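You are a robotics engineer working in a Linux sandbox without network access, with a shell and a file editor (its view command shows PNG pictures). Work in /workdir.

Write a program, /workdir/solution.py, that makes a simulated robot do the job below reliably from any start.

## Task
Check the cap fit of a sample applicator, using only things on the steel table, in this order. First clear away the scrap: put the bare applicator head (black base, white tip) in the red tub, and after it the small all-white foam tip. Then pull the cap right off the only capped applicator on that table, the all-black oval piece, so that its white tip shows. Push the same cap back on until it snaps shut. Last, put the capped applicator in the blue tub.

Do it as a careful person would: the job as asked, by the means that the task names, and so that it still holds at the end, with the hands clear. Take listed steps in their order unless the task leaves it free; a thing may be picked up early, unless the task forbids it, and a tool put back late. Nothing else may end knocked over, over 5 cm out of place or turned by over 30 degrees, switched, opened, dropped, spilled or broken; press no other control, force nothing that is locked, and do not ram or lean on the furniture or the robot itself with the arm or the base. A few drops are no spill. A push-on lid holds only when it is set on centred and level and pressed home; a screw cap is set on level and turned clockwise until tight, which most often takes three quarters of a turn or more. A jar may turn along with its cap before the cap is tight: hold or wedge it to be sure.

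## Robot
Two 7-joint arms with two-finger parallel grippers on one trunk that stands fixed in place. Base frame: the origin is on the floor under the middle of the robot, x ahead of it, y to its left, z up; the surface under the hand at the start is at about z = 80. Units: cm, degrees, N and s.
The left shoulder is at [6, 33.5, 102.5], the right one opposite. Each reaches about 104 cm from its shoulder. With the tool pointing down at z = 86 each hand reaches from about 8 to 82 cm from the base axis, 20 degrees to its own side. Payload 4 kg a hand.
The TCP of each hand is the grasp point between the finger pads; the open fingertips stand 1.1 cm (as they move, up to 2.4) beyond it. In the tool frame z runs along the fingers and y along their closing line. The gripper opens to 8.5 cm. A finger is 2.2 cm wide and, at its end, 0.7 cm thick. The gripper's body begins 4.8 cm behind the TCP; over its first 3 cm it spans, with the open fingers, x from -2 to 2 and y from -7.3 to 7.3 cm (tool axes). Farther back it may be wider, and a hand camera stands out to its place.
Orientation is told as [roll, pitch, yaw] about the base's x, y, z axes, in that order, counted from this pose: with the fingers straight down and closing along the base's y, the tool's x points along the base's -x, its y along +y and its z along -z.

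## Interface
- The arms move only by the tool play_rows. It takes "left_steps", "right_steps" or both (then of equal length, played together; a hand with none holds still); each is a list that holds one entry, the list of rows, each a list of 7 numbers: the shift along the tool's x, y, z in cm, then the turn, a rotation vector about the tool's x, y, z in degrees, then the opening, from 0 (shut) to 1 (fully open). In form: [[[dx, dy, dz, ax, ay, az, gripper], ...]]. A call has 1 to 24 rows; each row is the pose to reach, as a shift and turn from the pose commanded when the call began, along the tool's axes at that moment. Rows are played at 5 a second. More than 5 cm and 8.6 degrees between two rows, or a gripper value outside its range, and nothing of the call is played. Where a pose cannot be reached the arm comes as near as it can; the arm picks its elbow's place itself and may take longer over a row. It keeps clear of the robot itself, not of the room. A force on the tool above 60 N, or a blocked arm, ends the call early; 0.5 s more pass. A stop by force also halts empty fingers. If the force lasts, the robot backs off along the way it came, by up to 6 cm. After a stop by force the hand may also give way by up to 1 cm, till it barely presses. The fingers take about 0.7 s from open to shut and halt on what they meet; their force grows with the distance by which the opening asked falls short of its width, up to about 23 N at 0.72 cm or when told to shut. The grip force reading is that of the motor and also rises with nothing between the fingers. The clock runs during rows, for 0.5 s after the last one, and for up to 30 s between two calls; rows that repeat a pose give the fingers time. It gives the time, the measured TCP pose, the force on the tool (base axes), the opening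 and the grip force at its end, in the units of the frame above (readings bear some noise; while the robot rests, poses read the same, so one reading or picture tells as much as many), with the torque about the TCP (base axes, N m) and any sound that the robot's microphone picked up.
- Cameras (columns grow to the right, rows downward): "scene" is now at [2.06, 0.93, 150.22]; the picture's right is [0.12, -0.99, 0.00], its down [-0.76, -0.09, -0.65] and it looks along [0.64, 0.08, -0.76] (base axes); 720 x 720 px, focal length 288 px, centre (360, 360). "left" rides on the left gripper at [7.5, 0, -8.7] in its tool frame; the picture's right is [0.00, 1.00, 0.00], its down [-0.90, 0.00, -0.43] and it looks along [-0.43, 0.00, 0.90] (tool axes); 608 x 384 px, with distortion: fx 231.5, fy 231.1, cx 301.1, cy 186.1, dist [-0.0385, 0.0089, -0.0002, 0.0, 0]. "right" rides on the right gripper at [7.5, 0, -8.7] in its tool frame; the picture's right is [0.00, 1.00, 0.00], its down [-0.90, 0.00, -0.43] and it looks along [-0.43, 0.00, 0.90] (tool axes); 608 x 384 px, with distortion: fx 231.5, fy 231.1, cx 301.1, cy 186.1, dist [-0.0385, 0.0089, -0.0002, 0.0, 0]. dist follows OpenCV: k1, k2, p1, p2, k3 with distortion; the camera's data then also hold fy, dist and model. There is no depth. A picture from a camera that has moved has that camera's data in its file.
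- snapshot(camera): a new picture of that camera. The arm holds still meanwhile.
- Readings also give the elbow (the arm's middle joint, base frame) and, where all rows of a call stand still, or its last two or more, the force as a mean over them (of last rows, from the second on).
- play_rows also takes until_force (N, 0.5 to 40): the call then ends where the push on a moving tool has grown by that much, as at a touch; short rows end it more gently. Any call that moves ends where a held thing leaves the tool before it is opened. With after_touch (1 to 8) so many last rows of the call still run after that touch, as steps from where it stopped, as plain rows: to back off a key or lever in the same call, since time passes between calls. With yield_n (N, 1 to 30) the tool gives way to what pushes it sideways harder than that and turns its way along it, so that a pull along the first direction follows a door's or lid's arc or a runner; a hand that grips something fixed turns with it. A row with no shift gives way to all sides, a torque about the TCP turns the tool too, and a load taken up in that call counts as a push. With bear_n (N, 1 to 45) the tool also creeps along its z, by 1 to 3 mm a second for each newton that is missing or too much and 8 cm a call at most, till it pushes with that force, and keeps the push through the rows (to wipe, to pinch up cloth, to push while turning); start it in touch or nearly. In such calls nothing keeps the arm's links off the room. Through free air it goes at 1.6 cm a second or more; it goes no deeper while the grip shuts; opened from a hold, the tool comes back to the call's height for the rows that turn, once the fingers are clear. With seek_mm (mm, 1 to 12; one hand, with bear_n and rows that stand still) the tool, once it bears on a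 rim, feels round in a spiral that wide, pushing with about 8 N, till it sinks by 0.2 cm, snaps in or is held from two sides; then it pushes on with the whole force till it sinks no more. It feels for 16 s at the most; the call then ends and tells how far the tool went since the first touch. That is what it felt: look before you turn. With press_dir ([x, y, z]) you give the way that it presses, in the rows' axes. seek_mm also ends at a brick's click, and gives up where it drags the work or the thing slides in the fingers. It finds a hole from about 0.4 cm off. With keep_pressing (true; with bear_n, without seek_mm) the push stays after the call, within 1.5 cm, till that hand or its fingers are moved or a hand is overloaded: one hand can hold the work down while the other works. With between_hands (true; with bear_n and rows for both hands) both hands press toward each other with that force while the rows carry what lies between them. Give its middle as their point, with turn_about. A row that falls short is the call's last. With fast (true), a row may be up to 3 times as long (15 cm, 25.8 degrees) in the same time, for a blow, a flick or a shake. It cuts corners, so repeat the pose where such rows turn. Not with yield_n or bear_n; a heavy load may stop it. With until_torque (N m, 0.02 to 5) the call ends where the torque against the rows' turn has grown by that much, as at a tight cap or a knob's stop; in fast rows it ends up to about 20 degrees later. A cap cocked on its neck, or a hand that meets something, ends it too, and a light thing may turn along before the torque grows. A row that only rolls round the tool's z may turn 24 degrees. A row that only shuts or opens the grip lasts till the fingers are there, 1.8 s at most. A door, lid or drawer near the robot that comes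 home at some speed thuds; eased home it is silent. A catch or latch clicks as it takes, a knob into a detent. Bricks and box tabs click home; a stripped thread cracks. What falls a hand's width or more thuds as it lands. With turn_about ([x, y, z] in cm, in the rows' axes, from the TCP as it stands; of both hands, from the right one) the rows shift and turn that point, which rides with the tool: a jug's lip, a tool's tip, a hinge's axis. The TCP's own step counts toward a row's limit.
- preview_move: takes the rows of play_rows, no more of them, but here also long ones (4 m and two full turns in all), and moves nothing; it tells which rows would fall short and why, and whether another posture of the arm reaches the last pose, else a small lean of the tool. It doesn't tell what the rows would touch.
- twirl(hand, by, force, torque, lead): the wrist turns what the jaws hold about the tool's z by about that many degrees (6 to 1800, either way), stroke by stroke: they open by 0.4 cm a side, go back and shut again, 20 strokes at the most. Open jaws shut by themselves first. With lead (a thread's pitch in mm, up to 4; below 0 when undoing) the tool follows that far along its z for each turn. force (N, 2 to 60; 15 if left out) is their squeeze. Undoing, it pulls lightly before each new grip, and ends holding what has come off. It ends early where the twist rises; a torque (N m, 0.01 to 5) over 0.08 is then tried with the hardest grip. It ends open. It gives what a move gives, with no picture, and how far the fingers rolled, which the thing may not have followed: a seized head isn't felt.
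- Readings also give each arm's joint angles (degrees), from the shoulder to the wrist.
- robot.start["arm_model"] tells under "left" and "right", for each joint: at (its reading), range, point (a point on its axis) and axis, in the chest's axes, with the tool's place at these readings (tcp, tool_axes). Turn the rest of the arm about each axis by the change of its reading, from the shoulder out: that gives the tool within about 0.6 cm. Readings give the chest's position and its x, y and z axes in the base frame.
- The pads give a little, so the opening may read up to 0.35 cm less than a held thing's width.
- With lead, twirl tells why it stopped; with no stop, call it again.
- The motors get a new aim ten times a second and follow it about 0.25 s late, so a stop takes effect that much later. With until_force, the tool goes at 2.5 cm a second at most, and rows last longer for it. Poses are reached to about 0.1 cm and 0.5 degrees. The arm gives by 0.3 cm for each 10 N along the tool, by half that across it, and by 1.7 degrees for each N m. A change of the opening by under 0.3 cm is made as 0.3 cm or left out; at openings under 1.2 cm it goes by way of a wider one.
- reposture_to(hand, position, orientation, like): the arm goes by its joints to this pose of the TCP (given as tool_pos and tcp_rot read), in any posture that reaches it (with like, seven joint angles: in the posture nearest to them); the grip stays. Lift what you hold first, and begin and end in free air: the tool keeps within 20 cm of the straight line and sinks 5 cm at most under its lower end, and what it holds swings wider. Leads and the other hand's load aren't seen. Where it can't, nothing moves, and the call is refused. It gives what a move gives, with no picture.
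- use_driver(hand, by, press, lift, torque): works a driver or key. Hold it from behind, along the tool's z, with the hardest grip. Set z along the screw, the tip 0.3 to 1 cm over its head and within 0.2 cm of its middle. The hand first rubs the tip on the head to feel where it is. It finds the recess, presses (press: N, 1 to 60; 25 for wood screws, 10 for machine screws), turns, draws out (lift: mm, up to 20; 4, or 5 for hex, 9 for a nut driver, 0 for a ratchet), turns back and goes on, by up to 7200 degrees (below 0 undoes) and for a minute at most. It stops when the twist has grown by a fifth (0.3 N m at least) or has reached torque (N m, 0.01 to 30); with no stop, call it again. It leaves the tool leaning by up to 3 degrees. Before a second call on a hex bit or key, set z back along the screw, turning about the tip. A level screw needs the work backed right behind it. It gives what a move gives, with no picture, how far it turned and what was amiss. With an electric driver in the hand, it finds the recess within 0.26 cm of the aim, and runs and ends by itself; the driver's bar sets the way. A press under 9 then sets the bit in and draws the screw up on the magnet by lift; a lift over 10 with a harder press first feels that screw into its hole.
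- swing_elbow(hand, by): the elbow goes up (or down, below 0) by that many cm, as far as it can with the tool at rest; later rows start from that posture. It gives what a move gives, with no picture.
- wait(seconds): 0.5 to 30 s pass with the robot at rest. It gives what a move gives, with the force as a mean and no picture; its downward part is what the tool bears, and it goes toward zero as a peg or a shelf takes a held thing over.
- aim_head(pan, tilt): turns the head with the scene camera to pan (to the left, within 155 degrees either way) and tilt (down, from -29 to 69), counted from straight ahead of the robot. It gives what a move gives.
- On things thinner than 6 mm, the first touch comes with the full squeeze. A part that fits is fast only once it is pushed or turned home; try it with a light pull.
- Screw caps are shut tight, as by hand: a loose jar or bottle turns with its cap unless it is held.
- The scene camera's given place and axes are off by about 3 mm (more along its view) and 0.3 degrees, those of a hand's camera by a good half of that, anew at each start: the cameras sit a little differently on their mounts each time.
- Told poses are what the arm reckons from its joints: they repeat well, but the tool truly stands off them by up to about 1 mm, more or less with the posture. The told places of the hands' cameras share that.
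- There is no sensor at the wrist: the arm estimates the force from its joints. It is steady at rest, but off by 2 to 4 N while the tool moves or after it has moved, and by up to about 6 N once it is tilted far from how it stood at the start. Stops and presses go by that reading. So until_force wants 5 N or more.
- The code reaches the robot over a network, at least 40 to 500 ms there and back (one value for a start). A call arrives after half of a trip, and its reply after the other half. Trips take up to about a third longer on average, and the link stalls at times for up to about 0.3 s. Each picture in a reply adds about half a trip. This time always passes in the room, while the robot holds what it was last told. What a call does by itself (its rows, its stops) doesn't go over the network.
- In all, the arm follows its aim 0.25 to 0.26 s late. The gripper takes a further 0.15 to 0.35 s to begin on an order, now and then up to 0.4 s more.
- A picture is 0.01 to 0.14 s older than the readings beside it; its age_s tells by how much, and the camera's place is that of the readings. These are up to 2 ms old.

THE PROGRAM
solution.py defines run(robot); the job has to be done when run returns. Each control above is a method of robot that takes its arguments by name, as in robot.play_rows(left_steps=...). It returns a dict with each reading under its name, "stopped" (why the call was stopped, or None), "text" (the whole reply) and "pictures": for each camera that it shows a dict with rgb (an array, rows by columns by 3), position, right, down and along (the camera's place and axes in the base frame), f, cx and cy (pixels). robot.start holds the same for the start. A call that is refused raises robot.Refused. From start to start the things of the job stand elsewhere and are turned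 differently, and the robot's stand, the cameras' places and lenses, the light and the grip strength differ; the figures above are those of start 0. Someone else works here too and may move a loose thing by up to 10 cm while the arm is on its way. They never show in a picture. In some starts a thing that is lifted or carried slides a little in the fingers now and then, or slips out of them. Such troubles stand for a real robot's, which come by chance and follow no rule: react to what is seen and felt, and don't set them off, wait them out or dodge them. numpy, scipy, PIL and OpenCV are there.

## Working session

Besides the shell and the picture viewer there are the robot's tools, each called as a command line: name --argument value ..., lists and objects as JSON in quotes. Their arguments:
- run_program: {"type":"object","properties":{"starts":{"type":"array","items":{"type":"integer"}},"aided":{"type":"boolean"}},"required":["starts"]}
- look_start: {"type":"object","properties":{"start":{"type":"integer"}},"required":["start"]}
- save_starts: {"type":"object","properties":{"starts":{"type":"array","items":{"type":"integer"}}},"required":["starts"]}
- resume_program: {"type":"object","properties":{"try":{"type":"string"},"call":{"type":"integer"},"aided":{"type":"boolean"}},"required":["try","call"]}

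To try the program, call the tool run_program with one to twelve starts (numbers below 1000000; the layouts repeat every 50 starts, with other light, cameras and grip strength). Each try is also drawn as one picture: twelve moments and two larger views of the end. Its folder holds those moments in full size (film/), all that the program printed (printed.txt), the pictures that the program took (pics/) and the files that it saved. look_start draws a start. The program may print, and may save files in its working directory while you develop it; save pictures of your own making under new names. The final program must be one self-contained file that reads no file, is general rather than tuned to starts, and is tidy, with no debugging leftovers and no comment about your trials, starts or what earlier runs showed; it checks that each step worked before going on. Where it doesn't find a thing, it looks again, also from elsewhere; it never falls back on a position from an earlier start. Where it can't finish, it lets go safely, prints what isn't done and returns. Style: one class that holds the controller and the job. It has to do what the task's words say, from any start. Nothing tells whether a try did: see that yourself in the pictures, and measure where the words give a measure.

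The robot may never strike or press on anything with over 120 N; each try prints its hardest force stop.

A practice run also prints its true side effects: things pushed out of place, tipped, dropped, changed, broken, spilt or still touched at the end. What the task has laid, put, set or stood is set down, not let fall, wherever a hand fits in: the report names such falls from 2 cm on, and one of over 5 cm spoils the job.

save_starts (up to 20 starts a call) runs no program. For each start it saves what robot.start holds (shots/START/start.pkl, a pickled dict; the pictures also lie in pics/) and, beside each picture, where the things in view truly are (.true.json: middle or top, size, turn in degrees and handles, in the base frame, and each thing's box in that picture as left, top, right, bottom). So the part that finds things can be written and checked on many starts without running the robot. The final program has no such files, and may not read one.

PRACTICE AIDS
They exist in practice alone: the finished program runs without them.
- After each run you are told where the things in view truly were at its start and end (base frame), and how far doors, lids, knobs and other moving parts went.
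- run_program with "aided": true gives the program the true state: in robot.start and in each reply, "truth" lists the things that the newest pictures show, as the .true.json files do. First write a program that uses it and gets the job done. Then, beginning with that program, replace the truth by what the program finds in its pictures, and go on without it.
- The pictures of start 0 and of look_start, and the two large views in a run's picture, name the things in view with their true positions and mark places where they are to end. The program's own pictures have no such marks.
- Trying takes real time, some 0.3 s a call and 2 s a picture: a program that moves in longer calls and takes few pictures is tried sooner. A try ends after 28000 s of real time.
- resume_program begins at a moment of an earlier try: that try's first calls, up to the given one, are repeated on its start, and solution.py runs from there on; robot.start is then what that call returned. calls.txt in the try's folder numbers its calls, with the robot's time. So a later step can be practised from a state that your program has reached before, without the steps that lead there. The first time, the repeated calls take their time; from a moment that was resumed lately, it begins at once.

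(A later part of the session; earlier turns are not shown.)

```bash
cd /workdir && ls && cat dev/v1.py
```

```text
dev
pics
runs
shots
solution.py
start0
tools_list.py
view
import itertools
import pickle
import cv2
import numpy as np
from scipy.spatial.transform import Rotation

HANDS = ("left", "right")
TABLE = 80.0
TUB = np.array([15.0, 10.5, 5.0])
TUB_FLOOR = 0.4
DOWN = np.diag([-1.0, 1.0, -1.0])
SIZE = {"head": (4.4, 3.1, 1.8), "foam": (2.8, 2.1, 1.2), "capped": (5.0, 3.1, 1.8), "cap": (4.2, 3.1, 1.8)}


def frame(place=(0, 0, 0), axes=np.eye(3)):
    pose = np.eye(4)
    pose[:3, :3], pose[:3, 3] = axes, place
    return pose


def euler(roll=0.0, pitch=0.0, yaw=0.0):
    return Rotation.from_euler("xyz", [roll, pitch, yaw], degrees=True).as_matrix()


def apply(pose, points):
    return np.asarray(points) @ pose[:3, :3].T + pose[:3, 3]


def tip(width):
    return 0.93 * np.sqrt(5.715 ** 2 - (width / 2 - 0.49) ** 2) - 2.91


def block(z0, z1, x, y0, y1):
    return np.array([(a, b, z) for z, y in ((z0, y0), (z1, y1)) for a in x for b in y])


def hand_blocks(width):
    h, t = width / 2, tip(width)
    finger = [block(t, t - 3.75, (-1.1, 1.1), (h, h + 0.7), (h, h + 0.7)),
              block(t - 0.4, t - 3.3, (-0.75, 0.75), (h + 0.7, h + 1.4), (h + 0.7, h + 1.4)),
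              block(t - 3.3, t - 4.6, (-1.35, 1.35), (h, h + 1.5), (h, h + 3.1)),
              block(t - 4.6, -8.0, (-1.9, 1.9), (h, h + 3.1), (0.5, 6.9))]
    return finger + [b * (1, -1, 1) for b in finger] + [
        block(-4.8, -8.0, (-2.0, 2.0), (-3.0, 3.0), (-3.8, 3.8)),
        block(-8.0, -14.0, (-5.5, 3.8), (-3.8, 3.8), (-3.8, 3.8)),
        block(-8.0, -12.0, (3.8, 10.2), (-1.8, 1.8), (-1.8, 1.8)),
        block(-13.0, -17.0, (-4.6, 8.0), (-4.6, 4.6), (-4.6, 4.6)),
        block(-17.0, -33.0, (-4.6, 4.6), (-4.6, 4.6), (-4.6, 4.6))]


def hand_points(width):
    return np.vstack([b[:4] + (b[4:] - b[:4]) * t for b in hand_blocks(width) for t in (0, 0.33, 0.67, 1)])


def box_points(size):
    return np.array(list(itertools.product(*[(-s / 2, s / 2) for s in size])))


class CapFitCheck:
    def __init__(self, robot):
        self.robot = robot
        self.now = robot.start
        self.opening = {hand: 8.5 for hand in HANDS}
        self.held = {}
        self.things = {}
        self.heard = ""

    def tool(self, hand):
        return frame(self.now[hand + "_tool_pos"], euler(*self.now[hand + "_tcp_rot"]) @ DOWN)

    def kinematics(self, hand, angles):
        model = self.robot.start["arm_model"][hand]
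        pose = frame(self.robot.start["chest position"], np.transpose(self.robot.start["chest axes"]))
        axes, points = np.array(model["axis"]), np.array(model["point"])
        turns = Rotation.from_rotvec(axes * (angles - model["at"])[:, None], degrees=True).as_matrix()
        for j, turn in enumerate(turns):
            step = frame(points[j] - turn @ points[j], turn)
            axes[j], points[j] = pose[:3, :3] @ axes[j], apply(pose, points[j])
            pose = pose @ step
        pose = pose @ frame(model["tcp"], np.transpose(model["tool_axes"]))
        return pose, np.vstack([np.cross(axes, pose[:3, 3] - points).T, 30 * axes.T])

    def joint_margin(self, hand, path):
        angles = np.array(self.now[hand + "_joint angles"], float)
        low, high = np.transpose(self.robot.start["arm_model"][hand]["range"])
        margin = np.inf
        for i, goal in enumerate(path):
            for _ in range(3):
                pose, jacobian = self.kinematics(hand, angles)
                turn = Rotation.from_matrix(goal[:3, :3] @ pose[:3, :3].T).as_rotvec()
                error = np.r_[goal[:3, 3] - pose[:3, 3], 30 * turn]
                angles += np.degrees(jacobian.T @ np.linalg.solve(jacobian @ jacobian.T + np.eye(6), error))
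            if np.linalg.norm(error) > 0.5:
                return -np.inf
            room = min((angles - low).min(), (high - angles).min())
            margin = min(margin, room + 15 * (i < len(path) - 1))
        self.predicted = angles
        return margin

    @staticmethod
    def line(start, goal, step=3.5, wind=0.0):
        a, b = (Rotation.from_matrix(p[:3, :3] @ DOWN).as_euler("xyz", degrees=True) for p in (start, goal))
        turn = (b - a + 180) % 360 - 180 + (0, 0, wind)
        shift = goal[:3, 3] - start[:3, 3]
        count = int(np.ceil(max(np.linalg.norm(shift) / step, np.abs(turn).sum() / 8.4, 1e-6)))
        return [frame(start[:3, 3] + shift * t, euler(*(a + turn * t)) @ DOWN)
                for t in np.arange(1, count + 1) / count]

    def route(self, hand, goal, then=()):
        start = self.tool(hand)
        near = min(start, goal, key=lambda p: np.hypot(*p[:2, 3]))[:3, 3].copy()
        near[2] = max(start[2, 3], goal[2, 3])
        stops = [start, frame(near, start[:3, :3]), frame(near, goal[:3, :3]), goal]
        best = (-np.inf, None)
        for wind in (0, -360, 360):
            path = (self.line(stops[0], stops[1]) + self.line(stops[1], stops[2], wind=wind)
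                    + self.line(stops[2], stops[3]))
            margin = self.joint_margin(hand, path + list(then))
            if margin > best[0]:
                best = (margin, path)
            if margin > 10:
                break
        return best

    def play(self, hand, path, **limits):
        base = self.tool(hand)
        for first in range(0, len(path), 20):
            chunk = path[first:first + 20]
            steps = [np.linalg.inv(base) @ pose for pose in chunk]
            rows = [[*s[:3, 3].tolist(), *Rotation.from_matrix(s[:3, :3]).as_rotvec(degrees=True).tolist(),
                     self.opening[hand] / 8.5] for s in steps]
            self.now = self.robot.play_rows(**{hand + "_steps": [rows]}, **limits)
            self.heard += " " + str(self.now.get("heard", ""))
            self.log(hand, chunk[-1])
            if self.now["stopped"]:
                return False
            base = chunk[-1]
        return True

    def check_held(self):
        for hand, (name, _, width) in list(self.held.items()):
            if self.now[hand + "_width"] < 0.4 * width:
                del self.held[hand]
                raise RuntimeError(f"the {name} slipped out of the {hand} hand")

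    def move(self, hand, goal, step=3.5, **limits):
        done = self.play(hand, self.line(self.tool(hand), goal, step), **limits)
        self.check_held()
        return done

    def travel(self, hand, goal, then=()):
        margin, path = self.route(hand, goal, then)
        if margin < 0:
            raise RuntimeError("no way")
        self.joint_margin(hand, path)
        print("   predicted", hand, self.predicted.round(0).tolist(), "margin", round(margin))
        self.play(hand, path)
        self.check_held()
        if np.linalg.norm(self.tool(hand)[:3, 3] - goal[:3, 3]) > 1.5:
            raise RuntimeError("fell short")

    def grip(self, hand, opening):
        self.opening[hand] = opening
        self.play(hand, [self.tool(hand)])
        return self.now[hand + "_width"]

    def rise(self, hand, height=11.0):
        pose = self.tool(hand)
        if pose[2, 3] < TABLE + height - 0.5:
            self.move(hand, pose @ frame((0, 0, (TABLE + height - pose[2, 3]) / pose[2, 2])), step=2.0)

    def park(self, hand):
        side = 1 if hand == "left" else -1
        place = np.array([28.0, 42.0 * side, TABLE + 28])
        if np.linalg.norm(self.tool(hand)[:3, 3] - place) > 2:
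            self.rise(hand)
            self.travel(hand, frame(place, euler(yaw=-90) @ DOWN))

    # planning
    def clearance(self, points, centre):
        least = np.full(points.shape[:-2], 5.0)
        for name in ("red", "blue"):
            tub = self.things[name]
            local = apply(np.linalg.inv(tub), points)
            inside = np.all(np.abs(apply(np.linalg.inv(tub), centre)[..., :2]) < TUB[:2] / 2, axis=-1)
            over = np.abs(local[..., :2]) - TUB[:2] / 2
            side = np.linalg.norm(np.maximum(over, 0), axis=-1) + np.minimum(over.max(-1), 0)
            side = np.where(inside[..., None], -side - 0.8 + 0.1 * np.clip(local[..., 2], 0, 5), side)
            least = np.minimum(least, np.maximum(side, local[..., 2] - TUB[2]).min(-1))
        return least

    def pose_cost(self, hand, poses, width, load=np.zeros((0, 3))):
        shape = np.vstack([hand_points(width), load])
        points = np.einsum("nij,kj->nki", poses[:, :3, :3], shape) + poses[:, None, :3, 3]
        room = self.clearance(points, poses[:, :3, 3] + poses[:, :3, 2] * tip(width))
        shoulder = np.array([6.0, 33.5 if hand == "left" else -33.5, 102.5])
        reach = np.linalg.norm(poses[:, :3, 3] - 31.0 * poses[:, :3, 2] - shoulder, axis=1)
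        known = [apply(self.things[n], box_points(TUB))[:, :2] for n in ("red", "blue")]
        known += [self.ground + d for d in box_points((16, 16))] + [[(6, 33.5), (6, -33.5)]]
        hull = cv2.convexHull(np.vstack(known).astype(np.float32))[:, 0]
        edges = np.roll(hull, -1, 0) - hull
        normals = edges[:, ::-1] * (1, -1) / np.linalg.norm(edges, axis=1)[:, None]
        beyond = (points[..., :2] @ normals.T - (hull * normals).sum(1)).max((1, 2))
        return (20 * np.maximum(1.0 - room, 0) ** 2 + 2 * np.maximum(2.0 - room, 0)
                + np.maximum(reach - 67, 0) ** 2 * 0.3 + 1000 * (reach > 72.3) + 0.5 * np.maximum(beyond, 0))

    def grasps(self, hand, name, cap_grip=False):
        part = self.things[name]
        yaw = np.degrees(np.arctan2(part[1, 0], part[0, 0]))
        length, width, height = SIZE[name]
        options = []
        for turn, lean in itertools.product((0, 180, 90, 270), (0, 10, 20, 30, -10, -20)):
            if cap_grip and (turn, lean) != (0, 0):
                continue
            across = turn % 180 == 0
            span = width if across else length
            axes = euler(0, lean, yaw + turn) @ DOWN
            s = np.sin(np.radians(lean))
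            point = part[:3, 3] + part[:3, 0] * (0.8 if cap_grip else -0.9 if across and name == "head" else 0)
            floor = part[2, 3] - height / 2 if name != "head" else part[2, 3] - 0.7
            point[2] = floor + 0.15 + 1.1 * abs(s)
            pose = frame(point - axes @ (-1.0 * s, 0, tip(span)), axes)
            cost = self.pose_cost(hand, pose[None], span + 1.4)[0] + 0.1 * abs(lean) + 3 * (not across)
            options.append((cost, pose, span))
        return sorted(options, key=lambda o: o[0])

    def placings(self, hand, name, in_tool, span, tub):
        load = apply(in_tool, box_points(SIZE[name]))
        poses, costs = [], []
        for yaw, lean in itertools.product(range(0, 360, 15), (0, 10, 20, 30, 40, 50)):
            axes = euler(0, lean, yaw) @ DOWN
            low = (np.vstack([hand_points(span)[:16], load]) @ axes.T)[:, 2].min()
            middle = axes @ in_tool[:3, 3]
            for x, y in itertools.product((-3.5, -1.7, 0, 1.7, 3.5), (-1.8, -0.9, 0, 0.9, 1.8)):
                spot = apply(self.things[tub], (x, y, 0))
                poses.append(frame((*(spot - middle)[:2], TABLE + TUB_FLOOR + 0.25 - low), axes))
                crowd = sum(20 * max(5.5 - np.linalg.norm((self.things[n][:3, 3] - spot)[:2]), 0)
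                            for n in ("head",) if n != name)
                costs.append(0.08 * lean + crowd - (0.5 * abs(x) if name == "head" else 0))
        poses = np.array(poses)
        costs = np.array(costs) + self.pose_cost(hand, poses, span + 1.0, load)
        return [(costs[i], poses[i]) for i in np.argsort(costs)[:400]]

    @staticmethod
    def above(pose, height):
        return pose @ frame((0, 0, (TABLE + height - pose[2, 3]) / pose[2, 2]))

    def first_reachable(self, hand, options, height):
        failed = []
        for option in options:
            if any(np.allclose(option[1][:3, :3], f) for f in failed):
                continue
            over = self.above(option[1], height)
            if option[0] < 500 and self.route(hand, over, self.line(over, option[1]))[0] > 5:
                return option
            failed.append(option[1][:3, :3])
        raise RuntimeError("out of reach")

    def pick(self, hand, name, cap_grip=False):
        self.rise(hand)
        for height in (12.0, 12.0, 12.0):
            cost, pose, span = self.first_reachable(hand, self.grasps(hand, name, cap_grip), height)
            self.opening[hand] = span + 1.4
            over = self.above(pose, height)
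            self.travel(hand, over, self.line(over, pose))
            before = self.things[name]
            self.look(hand, "hover " + name)
            if np.linalg.norm(before - self.things[name]) < 0.8:
                break
            print("   MOVED", name)
        print("   pick cost", round(cost, 1), hand, name)
        self.move(hand, self.above(pose, 6), step=2.0)
        self.look(hand, "near " + name)
        self.move(hand, pose, step=1.0)
        width = self.grip(hand, 0.0)
        self.look(hand, "closed " + name)
        if abs(width - span) > 0.8:
            raise RuntimeError("missed")
        self.held[hand] = (name, np.linalg.inv(self.tool(hand)) @ self.things[name], span)
        self.rise(hand)
        self.look(hand, "lifted " + name)

    def put(self, hand, tub):
        name, in_tool, span = self.held[hand]
        for _ in range(3):
            cost, pose = self.first_reachable(hand, self.placings(hand, name, in_tool, span, tub), 12)
            over = self.above(pose, 12)
            self.travel(hand, over, self.line(over, pose))
            before = self.things[tub]
            self.look(hand, "over " + tub)
            if np.linalg.norm(before - self.things[tub]) < 0.8:
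                break
            print("   MOVED", tub)
        print("   put cost", round(cost, 1), hand, name)
        self.move(hand, pose, step=1.0, until_force=7)
        del self.held[hand]
        self.grip(hand, span + 1.0)
        self.rise(hand, 13)
        self.look(hand, "done " + name)

    def clear_away(self, name):
        def cost(hand):
            c, pose, span = self.grasps(hand, name)[0]
            return c + self.placings(hand, name, np.linalg.inv(pose) @ self.things[name], span, "red")[0][0]
        hand = min(HANDS, key=cost)
        self.park(HANDS[hand == "left"])
        self.pick(hand, name)
        self.put(hand, "red")

    def work_poses(self):
        in_tool = self.held["right"][1]
        options = []
        for t, yaw in itertools.product((0, 0.15, 0.3, 0.45, 0.6), range(-130, -39, 10)):
            spot = self.ground[2] * (1 - t) + self.ground[0] * t
            cap = frame((0, 0, 0), euler(0, 45, yaw) @ DOWN)
            cap[:3, 3] = (*spot, TABLE + 4.5) - cap[:3, :3] @ (0, 0, 1.6)
            part = cap @ in_tool
            base = part @ frame((-2.5 + 0.6 - tip(1.8), 0, 0), np.array([[0, 0, 1], [-1, 0, 0], [0, -1, 0]]))
            far = base @ frame((0, 0, -8))
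            cost = (self.pose_cost("right", cap[None], 3.1)[0] + self.pose_cost("left", np.array([base, far]), 3.5).sum()
                    + 2 * t + 0.01 * abs(yaw + 80))
            options.append((cost, cap, base))
        return sorted(options, key=lambda o: o[0])

    def check_cap(self):
        self.park("left")
        self.pick("right", "capped", True)
        cost, cap, base = self.work_poses()[0]
        print("   work cost", round(cost, 1))
        self.travel("right", frame((0, 0, 6)) @ cap)
        self.move("right", cap, step=1.5)
        self.opening["left"] = 3.5
        self.travel("left", base @ frame((0, 0, -12)))
        self.move("left", base @ frame((0, 0, -3)), step=2)
        self.look("left", "standoff"); self.look("right", "standoff")
        self.move("left", base, step=1)
        self.grip("left", 0)
        self.held["left"] = ("body", None, 1.8)
        self.look("left", "pinched"); self.look("right", "pinched")
        base = self.tool("left")
        self.move("left", base @ frame((0, 0, -1.5)), step=0.3)
        self.move("left", base @ frame((0, 0, -7)), step=1)
        self.look("left", "open"); self.look("right", "open")
        self.move("left", base @ frame((0, 0, -4.5)), step=1)
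        self.look("left", "align"); self.look("right", "align")
        self.move("left", base @ frame((0, 0, -0.3)), step=0.5)
        self.heard = ""
        for d in (1.0, 0.7, 0.4, 0.3, 0.3):
            pose = self.tool("left")
            self.move("left", pose @ frame((0, 0, d)), step=0.2)
            if "snap" in self.heard:
                break
        self.look("right", "pushed")
        del self.held["left"]
        self.grip("left", 3.5)
        self.move("left", base @ frame((0, 0, -10)), step=2)
        self.park("left")
        self.move("right", frame((0, 0, 6)) @ cap)
        self.put("right", "blue")

    def run(self):
        self.log_pics = []
        self.take_truth(self.now)
        for hand in HANDS:
            self.park(hand)
        self.look("scene", "parked")
        self.ground = np.array([self.things[n][:2, 3] for n in ("head", "foam", "capped")])
        try:
            for job in (lambda: self.clear_away("head"), lambda: self.clear_away("foam"), self.check_cap):
                for attempt in range(3):
                    try:
                        job()
                        break
                    except RuntimeError as e:
                        print("TROUBLE", e)
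                        for hand in HANDS:
                            self.look(hand, "trouble")
                        if self.held:
                            return
                        for hand in HANDS:
                            self.park(hand)
                        self.look("scene", "trouble")
            self.park("right")
        finally:
            pickle.dump(self.log_pics, open("log.pkl", "wb"))

    # aids
    def take_truth(self, reply):
        names = {"applicator head": "head", "spare white tip": "foam", "black cap": "capped", "reject tub": "red", "sample tub": "blue"}
        for t in reply.get("truth", []):
            if t["name"] in names:
                n = names[t["name"]]
                if n in ("red", "blue"):
                    self.things[n] = frame((*t["centre"][:2], TABLE), euler(yaw=t["yaw"]))
                else:
                    self.things[n] = frame(t["centre"], euler(0, t["tilt"] - 90, t["yaw"] - 90))
                    if n == "capped":
                        self.things[n] = self.things[n] @ frame((-0.4, 0, 0))

    def look(self, camera, tag=""):
        r = self.robot.snapshot(camera=camera)
        self.take_truth(r)
        pic = dict(r["pictures"][camera]); del pic["rgb"]
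        self.log_pics.append((tag, camera, pic, {k: v for k, v in self.now.items() if k not in ("pictures", "truth")}, r.get("truth")))
        print("  look", len(self.log_pics), camera, tag)

    def log(self, hand, goal):
        n = self.now
        rel = ""
        for t in n.get("truth", []):
            if t["name"] in ("applicator head", "spare white tip", "black cap", "capped applicator"):
                for h in HANDS:
                    p = apply(np.linalg.inv(self.tool(h)), t["centre"])
                    if np.linalg.norm(p) < 6 and (h in self.held):
                        rel += f" [{t['name'][:7]} in {h[0]} {p.round(1).tolist()} y{t['yaw']} t{t['tilt']}]"
        print(n["clock"], hand[0], n[hand + "_tool_pos"], n[hand + "_tcp_rot"], "w", n[hand + "_width"], "g", n[hand + "_grasp_force"], "F", n[hand + "_contact_force"],
              "q", np.round(n[hand + "_joint angles"]).astype(int).tolist(), "ez", n[hand + "_elbow"][2], rel, n.get("heard", ""), n["stopped"] or "")


def run(robot):
    CapFitCheck(robot).run()
```

```bash
cd /workdir && ls runs/009_start9 runs/009_start9/film && cat runs/009_start9/printed.txt | cut -c1-260 | head -80
```

```text
runs/009_start9:
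calls.txt
film
film.png
log.pkl
pics
printed.txt
solution.py

runs/009_start9/film:
00_0s.png
01_16s.png
02_27s.png
03_48s.png
04_63s.png
05_76s.png
06_93s.png
07_98s.png
08_118s.png
09_143s.png
10_163s.png
11_184s.png
   predicted left [10.0, -12.0, 26.0, 110.0, 5.0, 81.0, -76.0] margin 35
4.7 l [42.77, 16.89, 114.72] [0.1, 0.0, 155.4] w 8.51 g 0.0 F [-0.3, 1.9, 1.7] q [17, 12, -9, 74, 2, 94, -1] ez 143.61   
9.4 l [32.92, 33.62, 110.24] [0.2, -0.2, -89.9] w 8.51 g 0.1 F [-1.4, -0.3, 2.4] q [15, -7, 15, 102, 2, 84, -91] ez 144.3   
10.8 l [27.95, 41.97, 108.0] [0.2, -0.2, -89.9] w 8.51 g 0.0 F [-0.4, 1.3, 1.1] q [9, -12, 25, 110, 5, 81, -76] ez 143.7   
   predicted right [-33.0, -10.0, -8.0, 109.0, -1.0, 81.0, 115.0] margin 36
15.4 r [29.6, -39.26, 108.13] [0.2, 0.2, -90.0] w 8.51 g 0.0 F [0.0, 1.2, -0.8] q [-28, -9, -10, 108, -2, 81, 108] ez 144.0   
16.2 r [27.98, -42.0, 107.97] [0.1, 0.1, -90.0] w 8.51 g 0.1 F [0.5, -0.7, 0.1] q [-30, -10, -6, 109, -1, 81, 114] ez 143.89   
  look 1 scene parked
   predicted left [27.0, 57.0, 11.0, 37.0, -9.0, 86.0, -111.0] margin 44
21.8 l [66.91, 5.61, 91.84] [-0.2, 0.3, -89.9] w 4.52 g 0.1 F [-1.7, 2.4, 2.7] q [28, 58, 13, 37, -10, 87, -110] ez 124.92   
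  look 2 left hover head
   pick cost 0.3 left head
23.4 l [67.01, 5.71, 86.03] [0.0, -0.3, -90.3] w 4.52 g 0.1 F [-0.3, 0.4, 2.2] q [28, 59, 12, 44, -11, 77, -109] ez 123.91   
  look 3 left near head
25.1 l [67.03, 5.73, 82.42] [0.1, 0.3, -89.8] w 4.52 g 0.0 F [-0.9, 0.0, 1.8] q [28, 61, 12, 47, -11, 73, -109] ez 122.61   
26.8 l [67.03, 5.74, 82.44] [0.1, 0.3, -89.8] w 3.08 g 33.9 F [-0.7, 0.1, 1.6] q [28, 61, 12, 47, -11, 73, -109] ez 122.7   
  look 4 left closed head
28.5 l [67.02, 5.75, 90.98] [0.1, 0.3, -89.8] w 3.08 g 33.9 F [-0.4, -0.4, 0.4] q [28, 58, 13, 38, -11, 85, -110] ez 124.91  [applica in l [-1.0, -0.0, 1.7] y0.0 t99]  
  look 5 left lifted head
   predicted left [7.0, 53.0, -20.0, 71.0, 67.0, 15.0, -57.0] margin 43
33.7 l [66.97, 5.75, 92.03] [0.0, 50.1, 165.0] w 3.08 g 33.3 F [-2.3, 1.1, 1.5] q [55, 40, 40, 108, 41, -15, -64] ez 134.41  [applica in l [-0.9, -0.0, 1.7] y-106.0 t148]  
35.5 l [85.58, 9.37, 92.05] [0.1, 50.1, 165.1] w 3.08 g 33.8 F [-2.0, 1.6, 1.8] q [10, 52, -15, 71, 58, 12, -51] ez 128.3  [applica in l [-0.9, -0.0, 1.8] y-106.0 t148]  
  look 6 left over red
   put cost 6.9 left head
40.6 l [93.63, 7.07, 84.92] [0.0, 50.1, 165.1] w 3.08 g 34.4 F [-1.5, 2.5, 0.7] q [9, 71, -25, 46, 55, 21, -36] ez 116.61  [applica in l [-0.9, 0.1, 1.7] y-106.0 t148]  
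41.9 l [93.61, 7.09, 84.87] [0.0, 50.1, 165.1] w 4.16 g 0.0 F [-1.5, 2.4, 0.8] q [9, 71, -25, 46, 55, 20, -36] ez 116.61   
43.8 l [84.27, 9.65, 93.03] [0.0, 50.1, 165.0] w 4.16 g 0.1 F [-1.4, 0.6, 0.2] q [9, 50, -15, 74, 62, 12, -55] ez 129.61   
  look 7 left done head
   predicted left [24.0, 53.0, -24.0, 53.0, 35.0, 63.0, -49.0] margin 48
48.2 l [69.14, -1.99, 92.06] [0.2, 19.6, -179.8] w 4.16 g 0.0 F [-1.3, 0.5, 1.7] q [27, 52, -16, 53, 27, 62, -46] ez 128.3   
  look 8 left hover foam
   pick cost 5.0 left foam
49.7 l [71.44, -1.98, 85.95] [0.1, 20.2, 179.7] w 4.16 g 0.1 F [-1.9, -0.2, 0.5] q [27, 58, -15, 52, 28, 56, -46] ez 124.92   
  look 9 left near foam
51.3 l [72.49, -1.95, 82.81] [0.0, 20.2, -179.9] w 4.16 g 0.0 F [-1.1, 0.9, 1.9] q [27, 61, -14, 51, 28, 54, -46] ez 122.8   
52.7 l [72.64, -1.75, 83.83] [-0.4, 20.1, 180.0] w 0.0 g 26.9 F [-2.2, 2.1, 1.6] q [27, 61, -14, 49, 28, 56, -45] ez 123.11   stopped in row 1 (left hand): the force on the tool passed its limit at 60 N (the readings are from after the stop); the commanded pos
  look 10 left closed foam
TROUBLE missed
  look 11 left trouble
  look 12 right trouble
54.5 l [69.95, -1.82, 90.86] [-0.4, 20.2, 180.0] w 0.0 g 27.2 F [-0.6, 1.3, 0.1] q [28, 54, -14, 52, 27, 61, -45] ez 127.7   
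   predicted left [-38.0, -10.0, -13.0, 109.0, -2.0, 81.0, -64.0] margin 36
59.3 l [27.98, 42.03, 107.91] [-0.1, 18.9, -173.6] w 0.0 g 27.2 F [-1.5, 0.4, 1.1] q [-13, -25, 11, 121, -1, 65, 18] ez 140.8   
62.7 l [28.01, 42.02, 107.92] [-0.1, -0.2, -90.1] w 0.0 g 27.0 F [-0.3, 0.8, 2.0] q [-35, -10, -10, 109, -2, 81, -64] ez 143.91   
  look 13 scene trouble
   predicted left [13.0, 54.0, -7.0, 45.0, 8.0, 71.0, -10.0] margin 45
69.7 l [45.36, 32.07, 102.02] [-0.1, 10.1, 172.2] w 4.25 g 0.0 F [-0.9, 1.1, 1.4] q [-7, 7, -8, 105, 0, 58, 7] ez 144.29   
72.3 l [74.23, 15.34, 92.07] [-0.2, 10.0, 172.1] w 4.25 g 0.1 F [-0.1, 0.3, 1.4] q [13, 54, -6, 44, 7, 72, -10] ez 127.09   
  look 14 left hover foam
   pick cost 4.8 left foam
74.6 l [75.02, 14.94, 86.03] [-0.1, 10.1, 172.2] w 4.25 g 0.1 F [-1.0, 1.2, 0.3] q [13, 58, -5, 47, 7, 65, -10] ez 124.72   
  look 15 left near foam
76.1 l [75.59, 14.93, 82.64] [0.1, 9.9, 171.8] w 4.25 g 0.1 F [0.0, 0.2, 1.2] q [13, 61, -6, 47, 7, 62, -10] ez 122.91   
78.0 l [75.6, 14.93, 82.69] [0.2, 9.9, 171.8] w 1.87 g 34.4 F [0.0, 0.1, 1.2] q [13, 61, -6, 47, 7, 62, -10] ez 122.91   
  look 16 left closed foam
TROUBLE missed
  look 17 left trouble
  look 18 right trouble
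80.1 l [74.19, 15.08, 90.99] [0.2, 9.9, 171.8] w 1.87 g 34.2 F [-1.1, 1.7, 0.4] q [13, 55, -6, 45, 6, 70, -9] ez 126.81   
   predicted left [-39.0, -10.0, -13.0, 109.0, -2.0, 81.0, -64.0] margin 36
84.7 l [27.94, 42.08, 107.92] [-0.1, 7.7, -165.8] w 1.87 g 33.1 F [-1.2, 1.9, 2.5] q [-25, -16, 0, 114, -1, 74, 11] ez 142.99   
87.5 l [27.97, 42.06, 107.86] [0.1, 0.1, -90.2] w 1.87 g 34.0 F [-0.6, 1.2, 1.7] q [-38, -10, -12, 109, -2, 81, -64] ez 143.91   
  look 19 scene trouble
   predicted left [-49.0, 2.0, -27.0, 131.0, 1.0, 47.0, -160.0] margin 24
92.8 l [28.0, 41.92, 92.01] [-0.1, 0.0, 1.4] w 3.56 g 0.0 F [0.2, 0.4, 1.2] q [-49, 2, -27, 131, 1, 47, -160] ez 144.5  thud 
  look 20 left hover foam
   MOVED foam
TROUBLE out of reach
  look 21 left trouble
  look 22 right trouble
   predicted left [-38.0, -10.0, -13.0, 109.0, -2.0, 81.0, -64.0] margin 33
98.2 l [28.02, 42.0, 108.03] [0.1, 0.0, -90.4] w 3.56 g 0.0 F [-1.1, 0.5, 1.8] q [-38, -10, -12, 109, -2, 81, -63] ez 143.89   
  look 23 scene trouble
   predicted right [8.0, 52.0, -18.0, 51.0, 14.0, 79.0, 68.0] margin 50
103.0 r [66.95, -16.27, 92.03] [-0.2, -0.1, -90.0] w 4.52 g 0.1 F [-0.3, 1.1, 0.5] q [9, 52, -16, 50, 13, 80, 68] ez 128.59   
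  look 24 right hover capped
   pick cost 0.0 right capped
104.6 r [67.07, -16.36, 85.98] [0.0, -0.1, -90.0] w 4.52 g 0.0 F [-1.7, 0.3, -0.2] q [9, 54, -16, 56, 14, 71, 67] ez 127.01   
  look 25 right near capped
106.1 r [66.98, -16.25, 82.47] [0.0, 0.0, -90.0] w 4.52 g 0.1 F [-2.3, 1.7, -0.7] q [9, 56, -16, 59, 14, 66, 67] ez 125.81   
```

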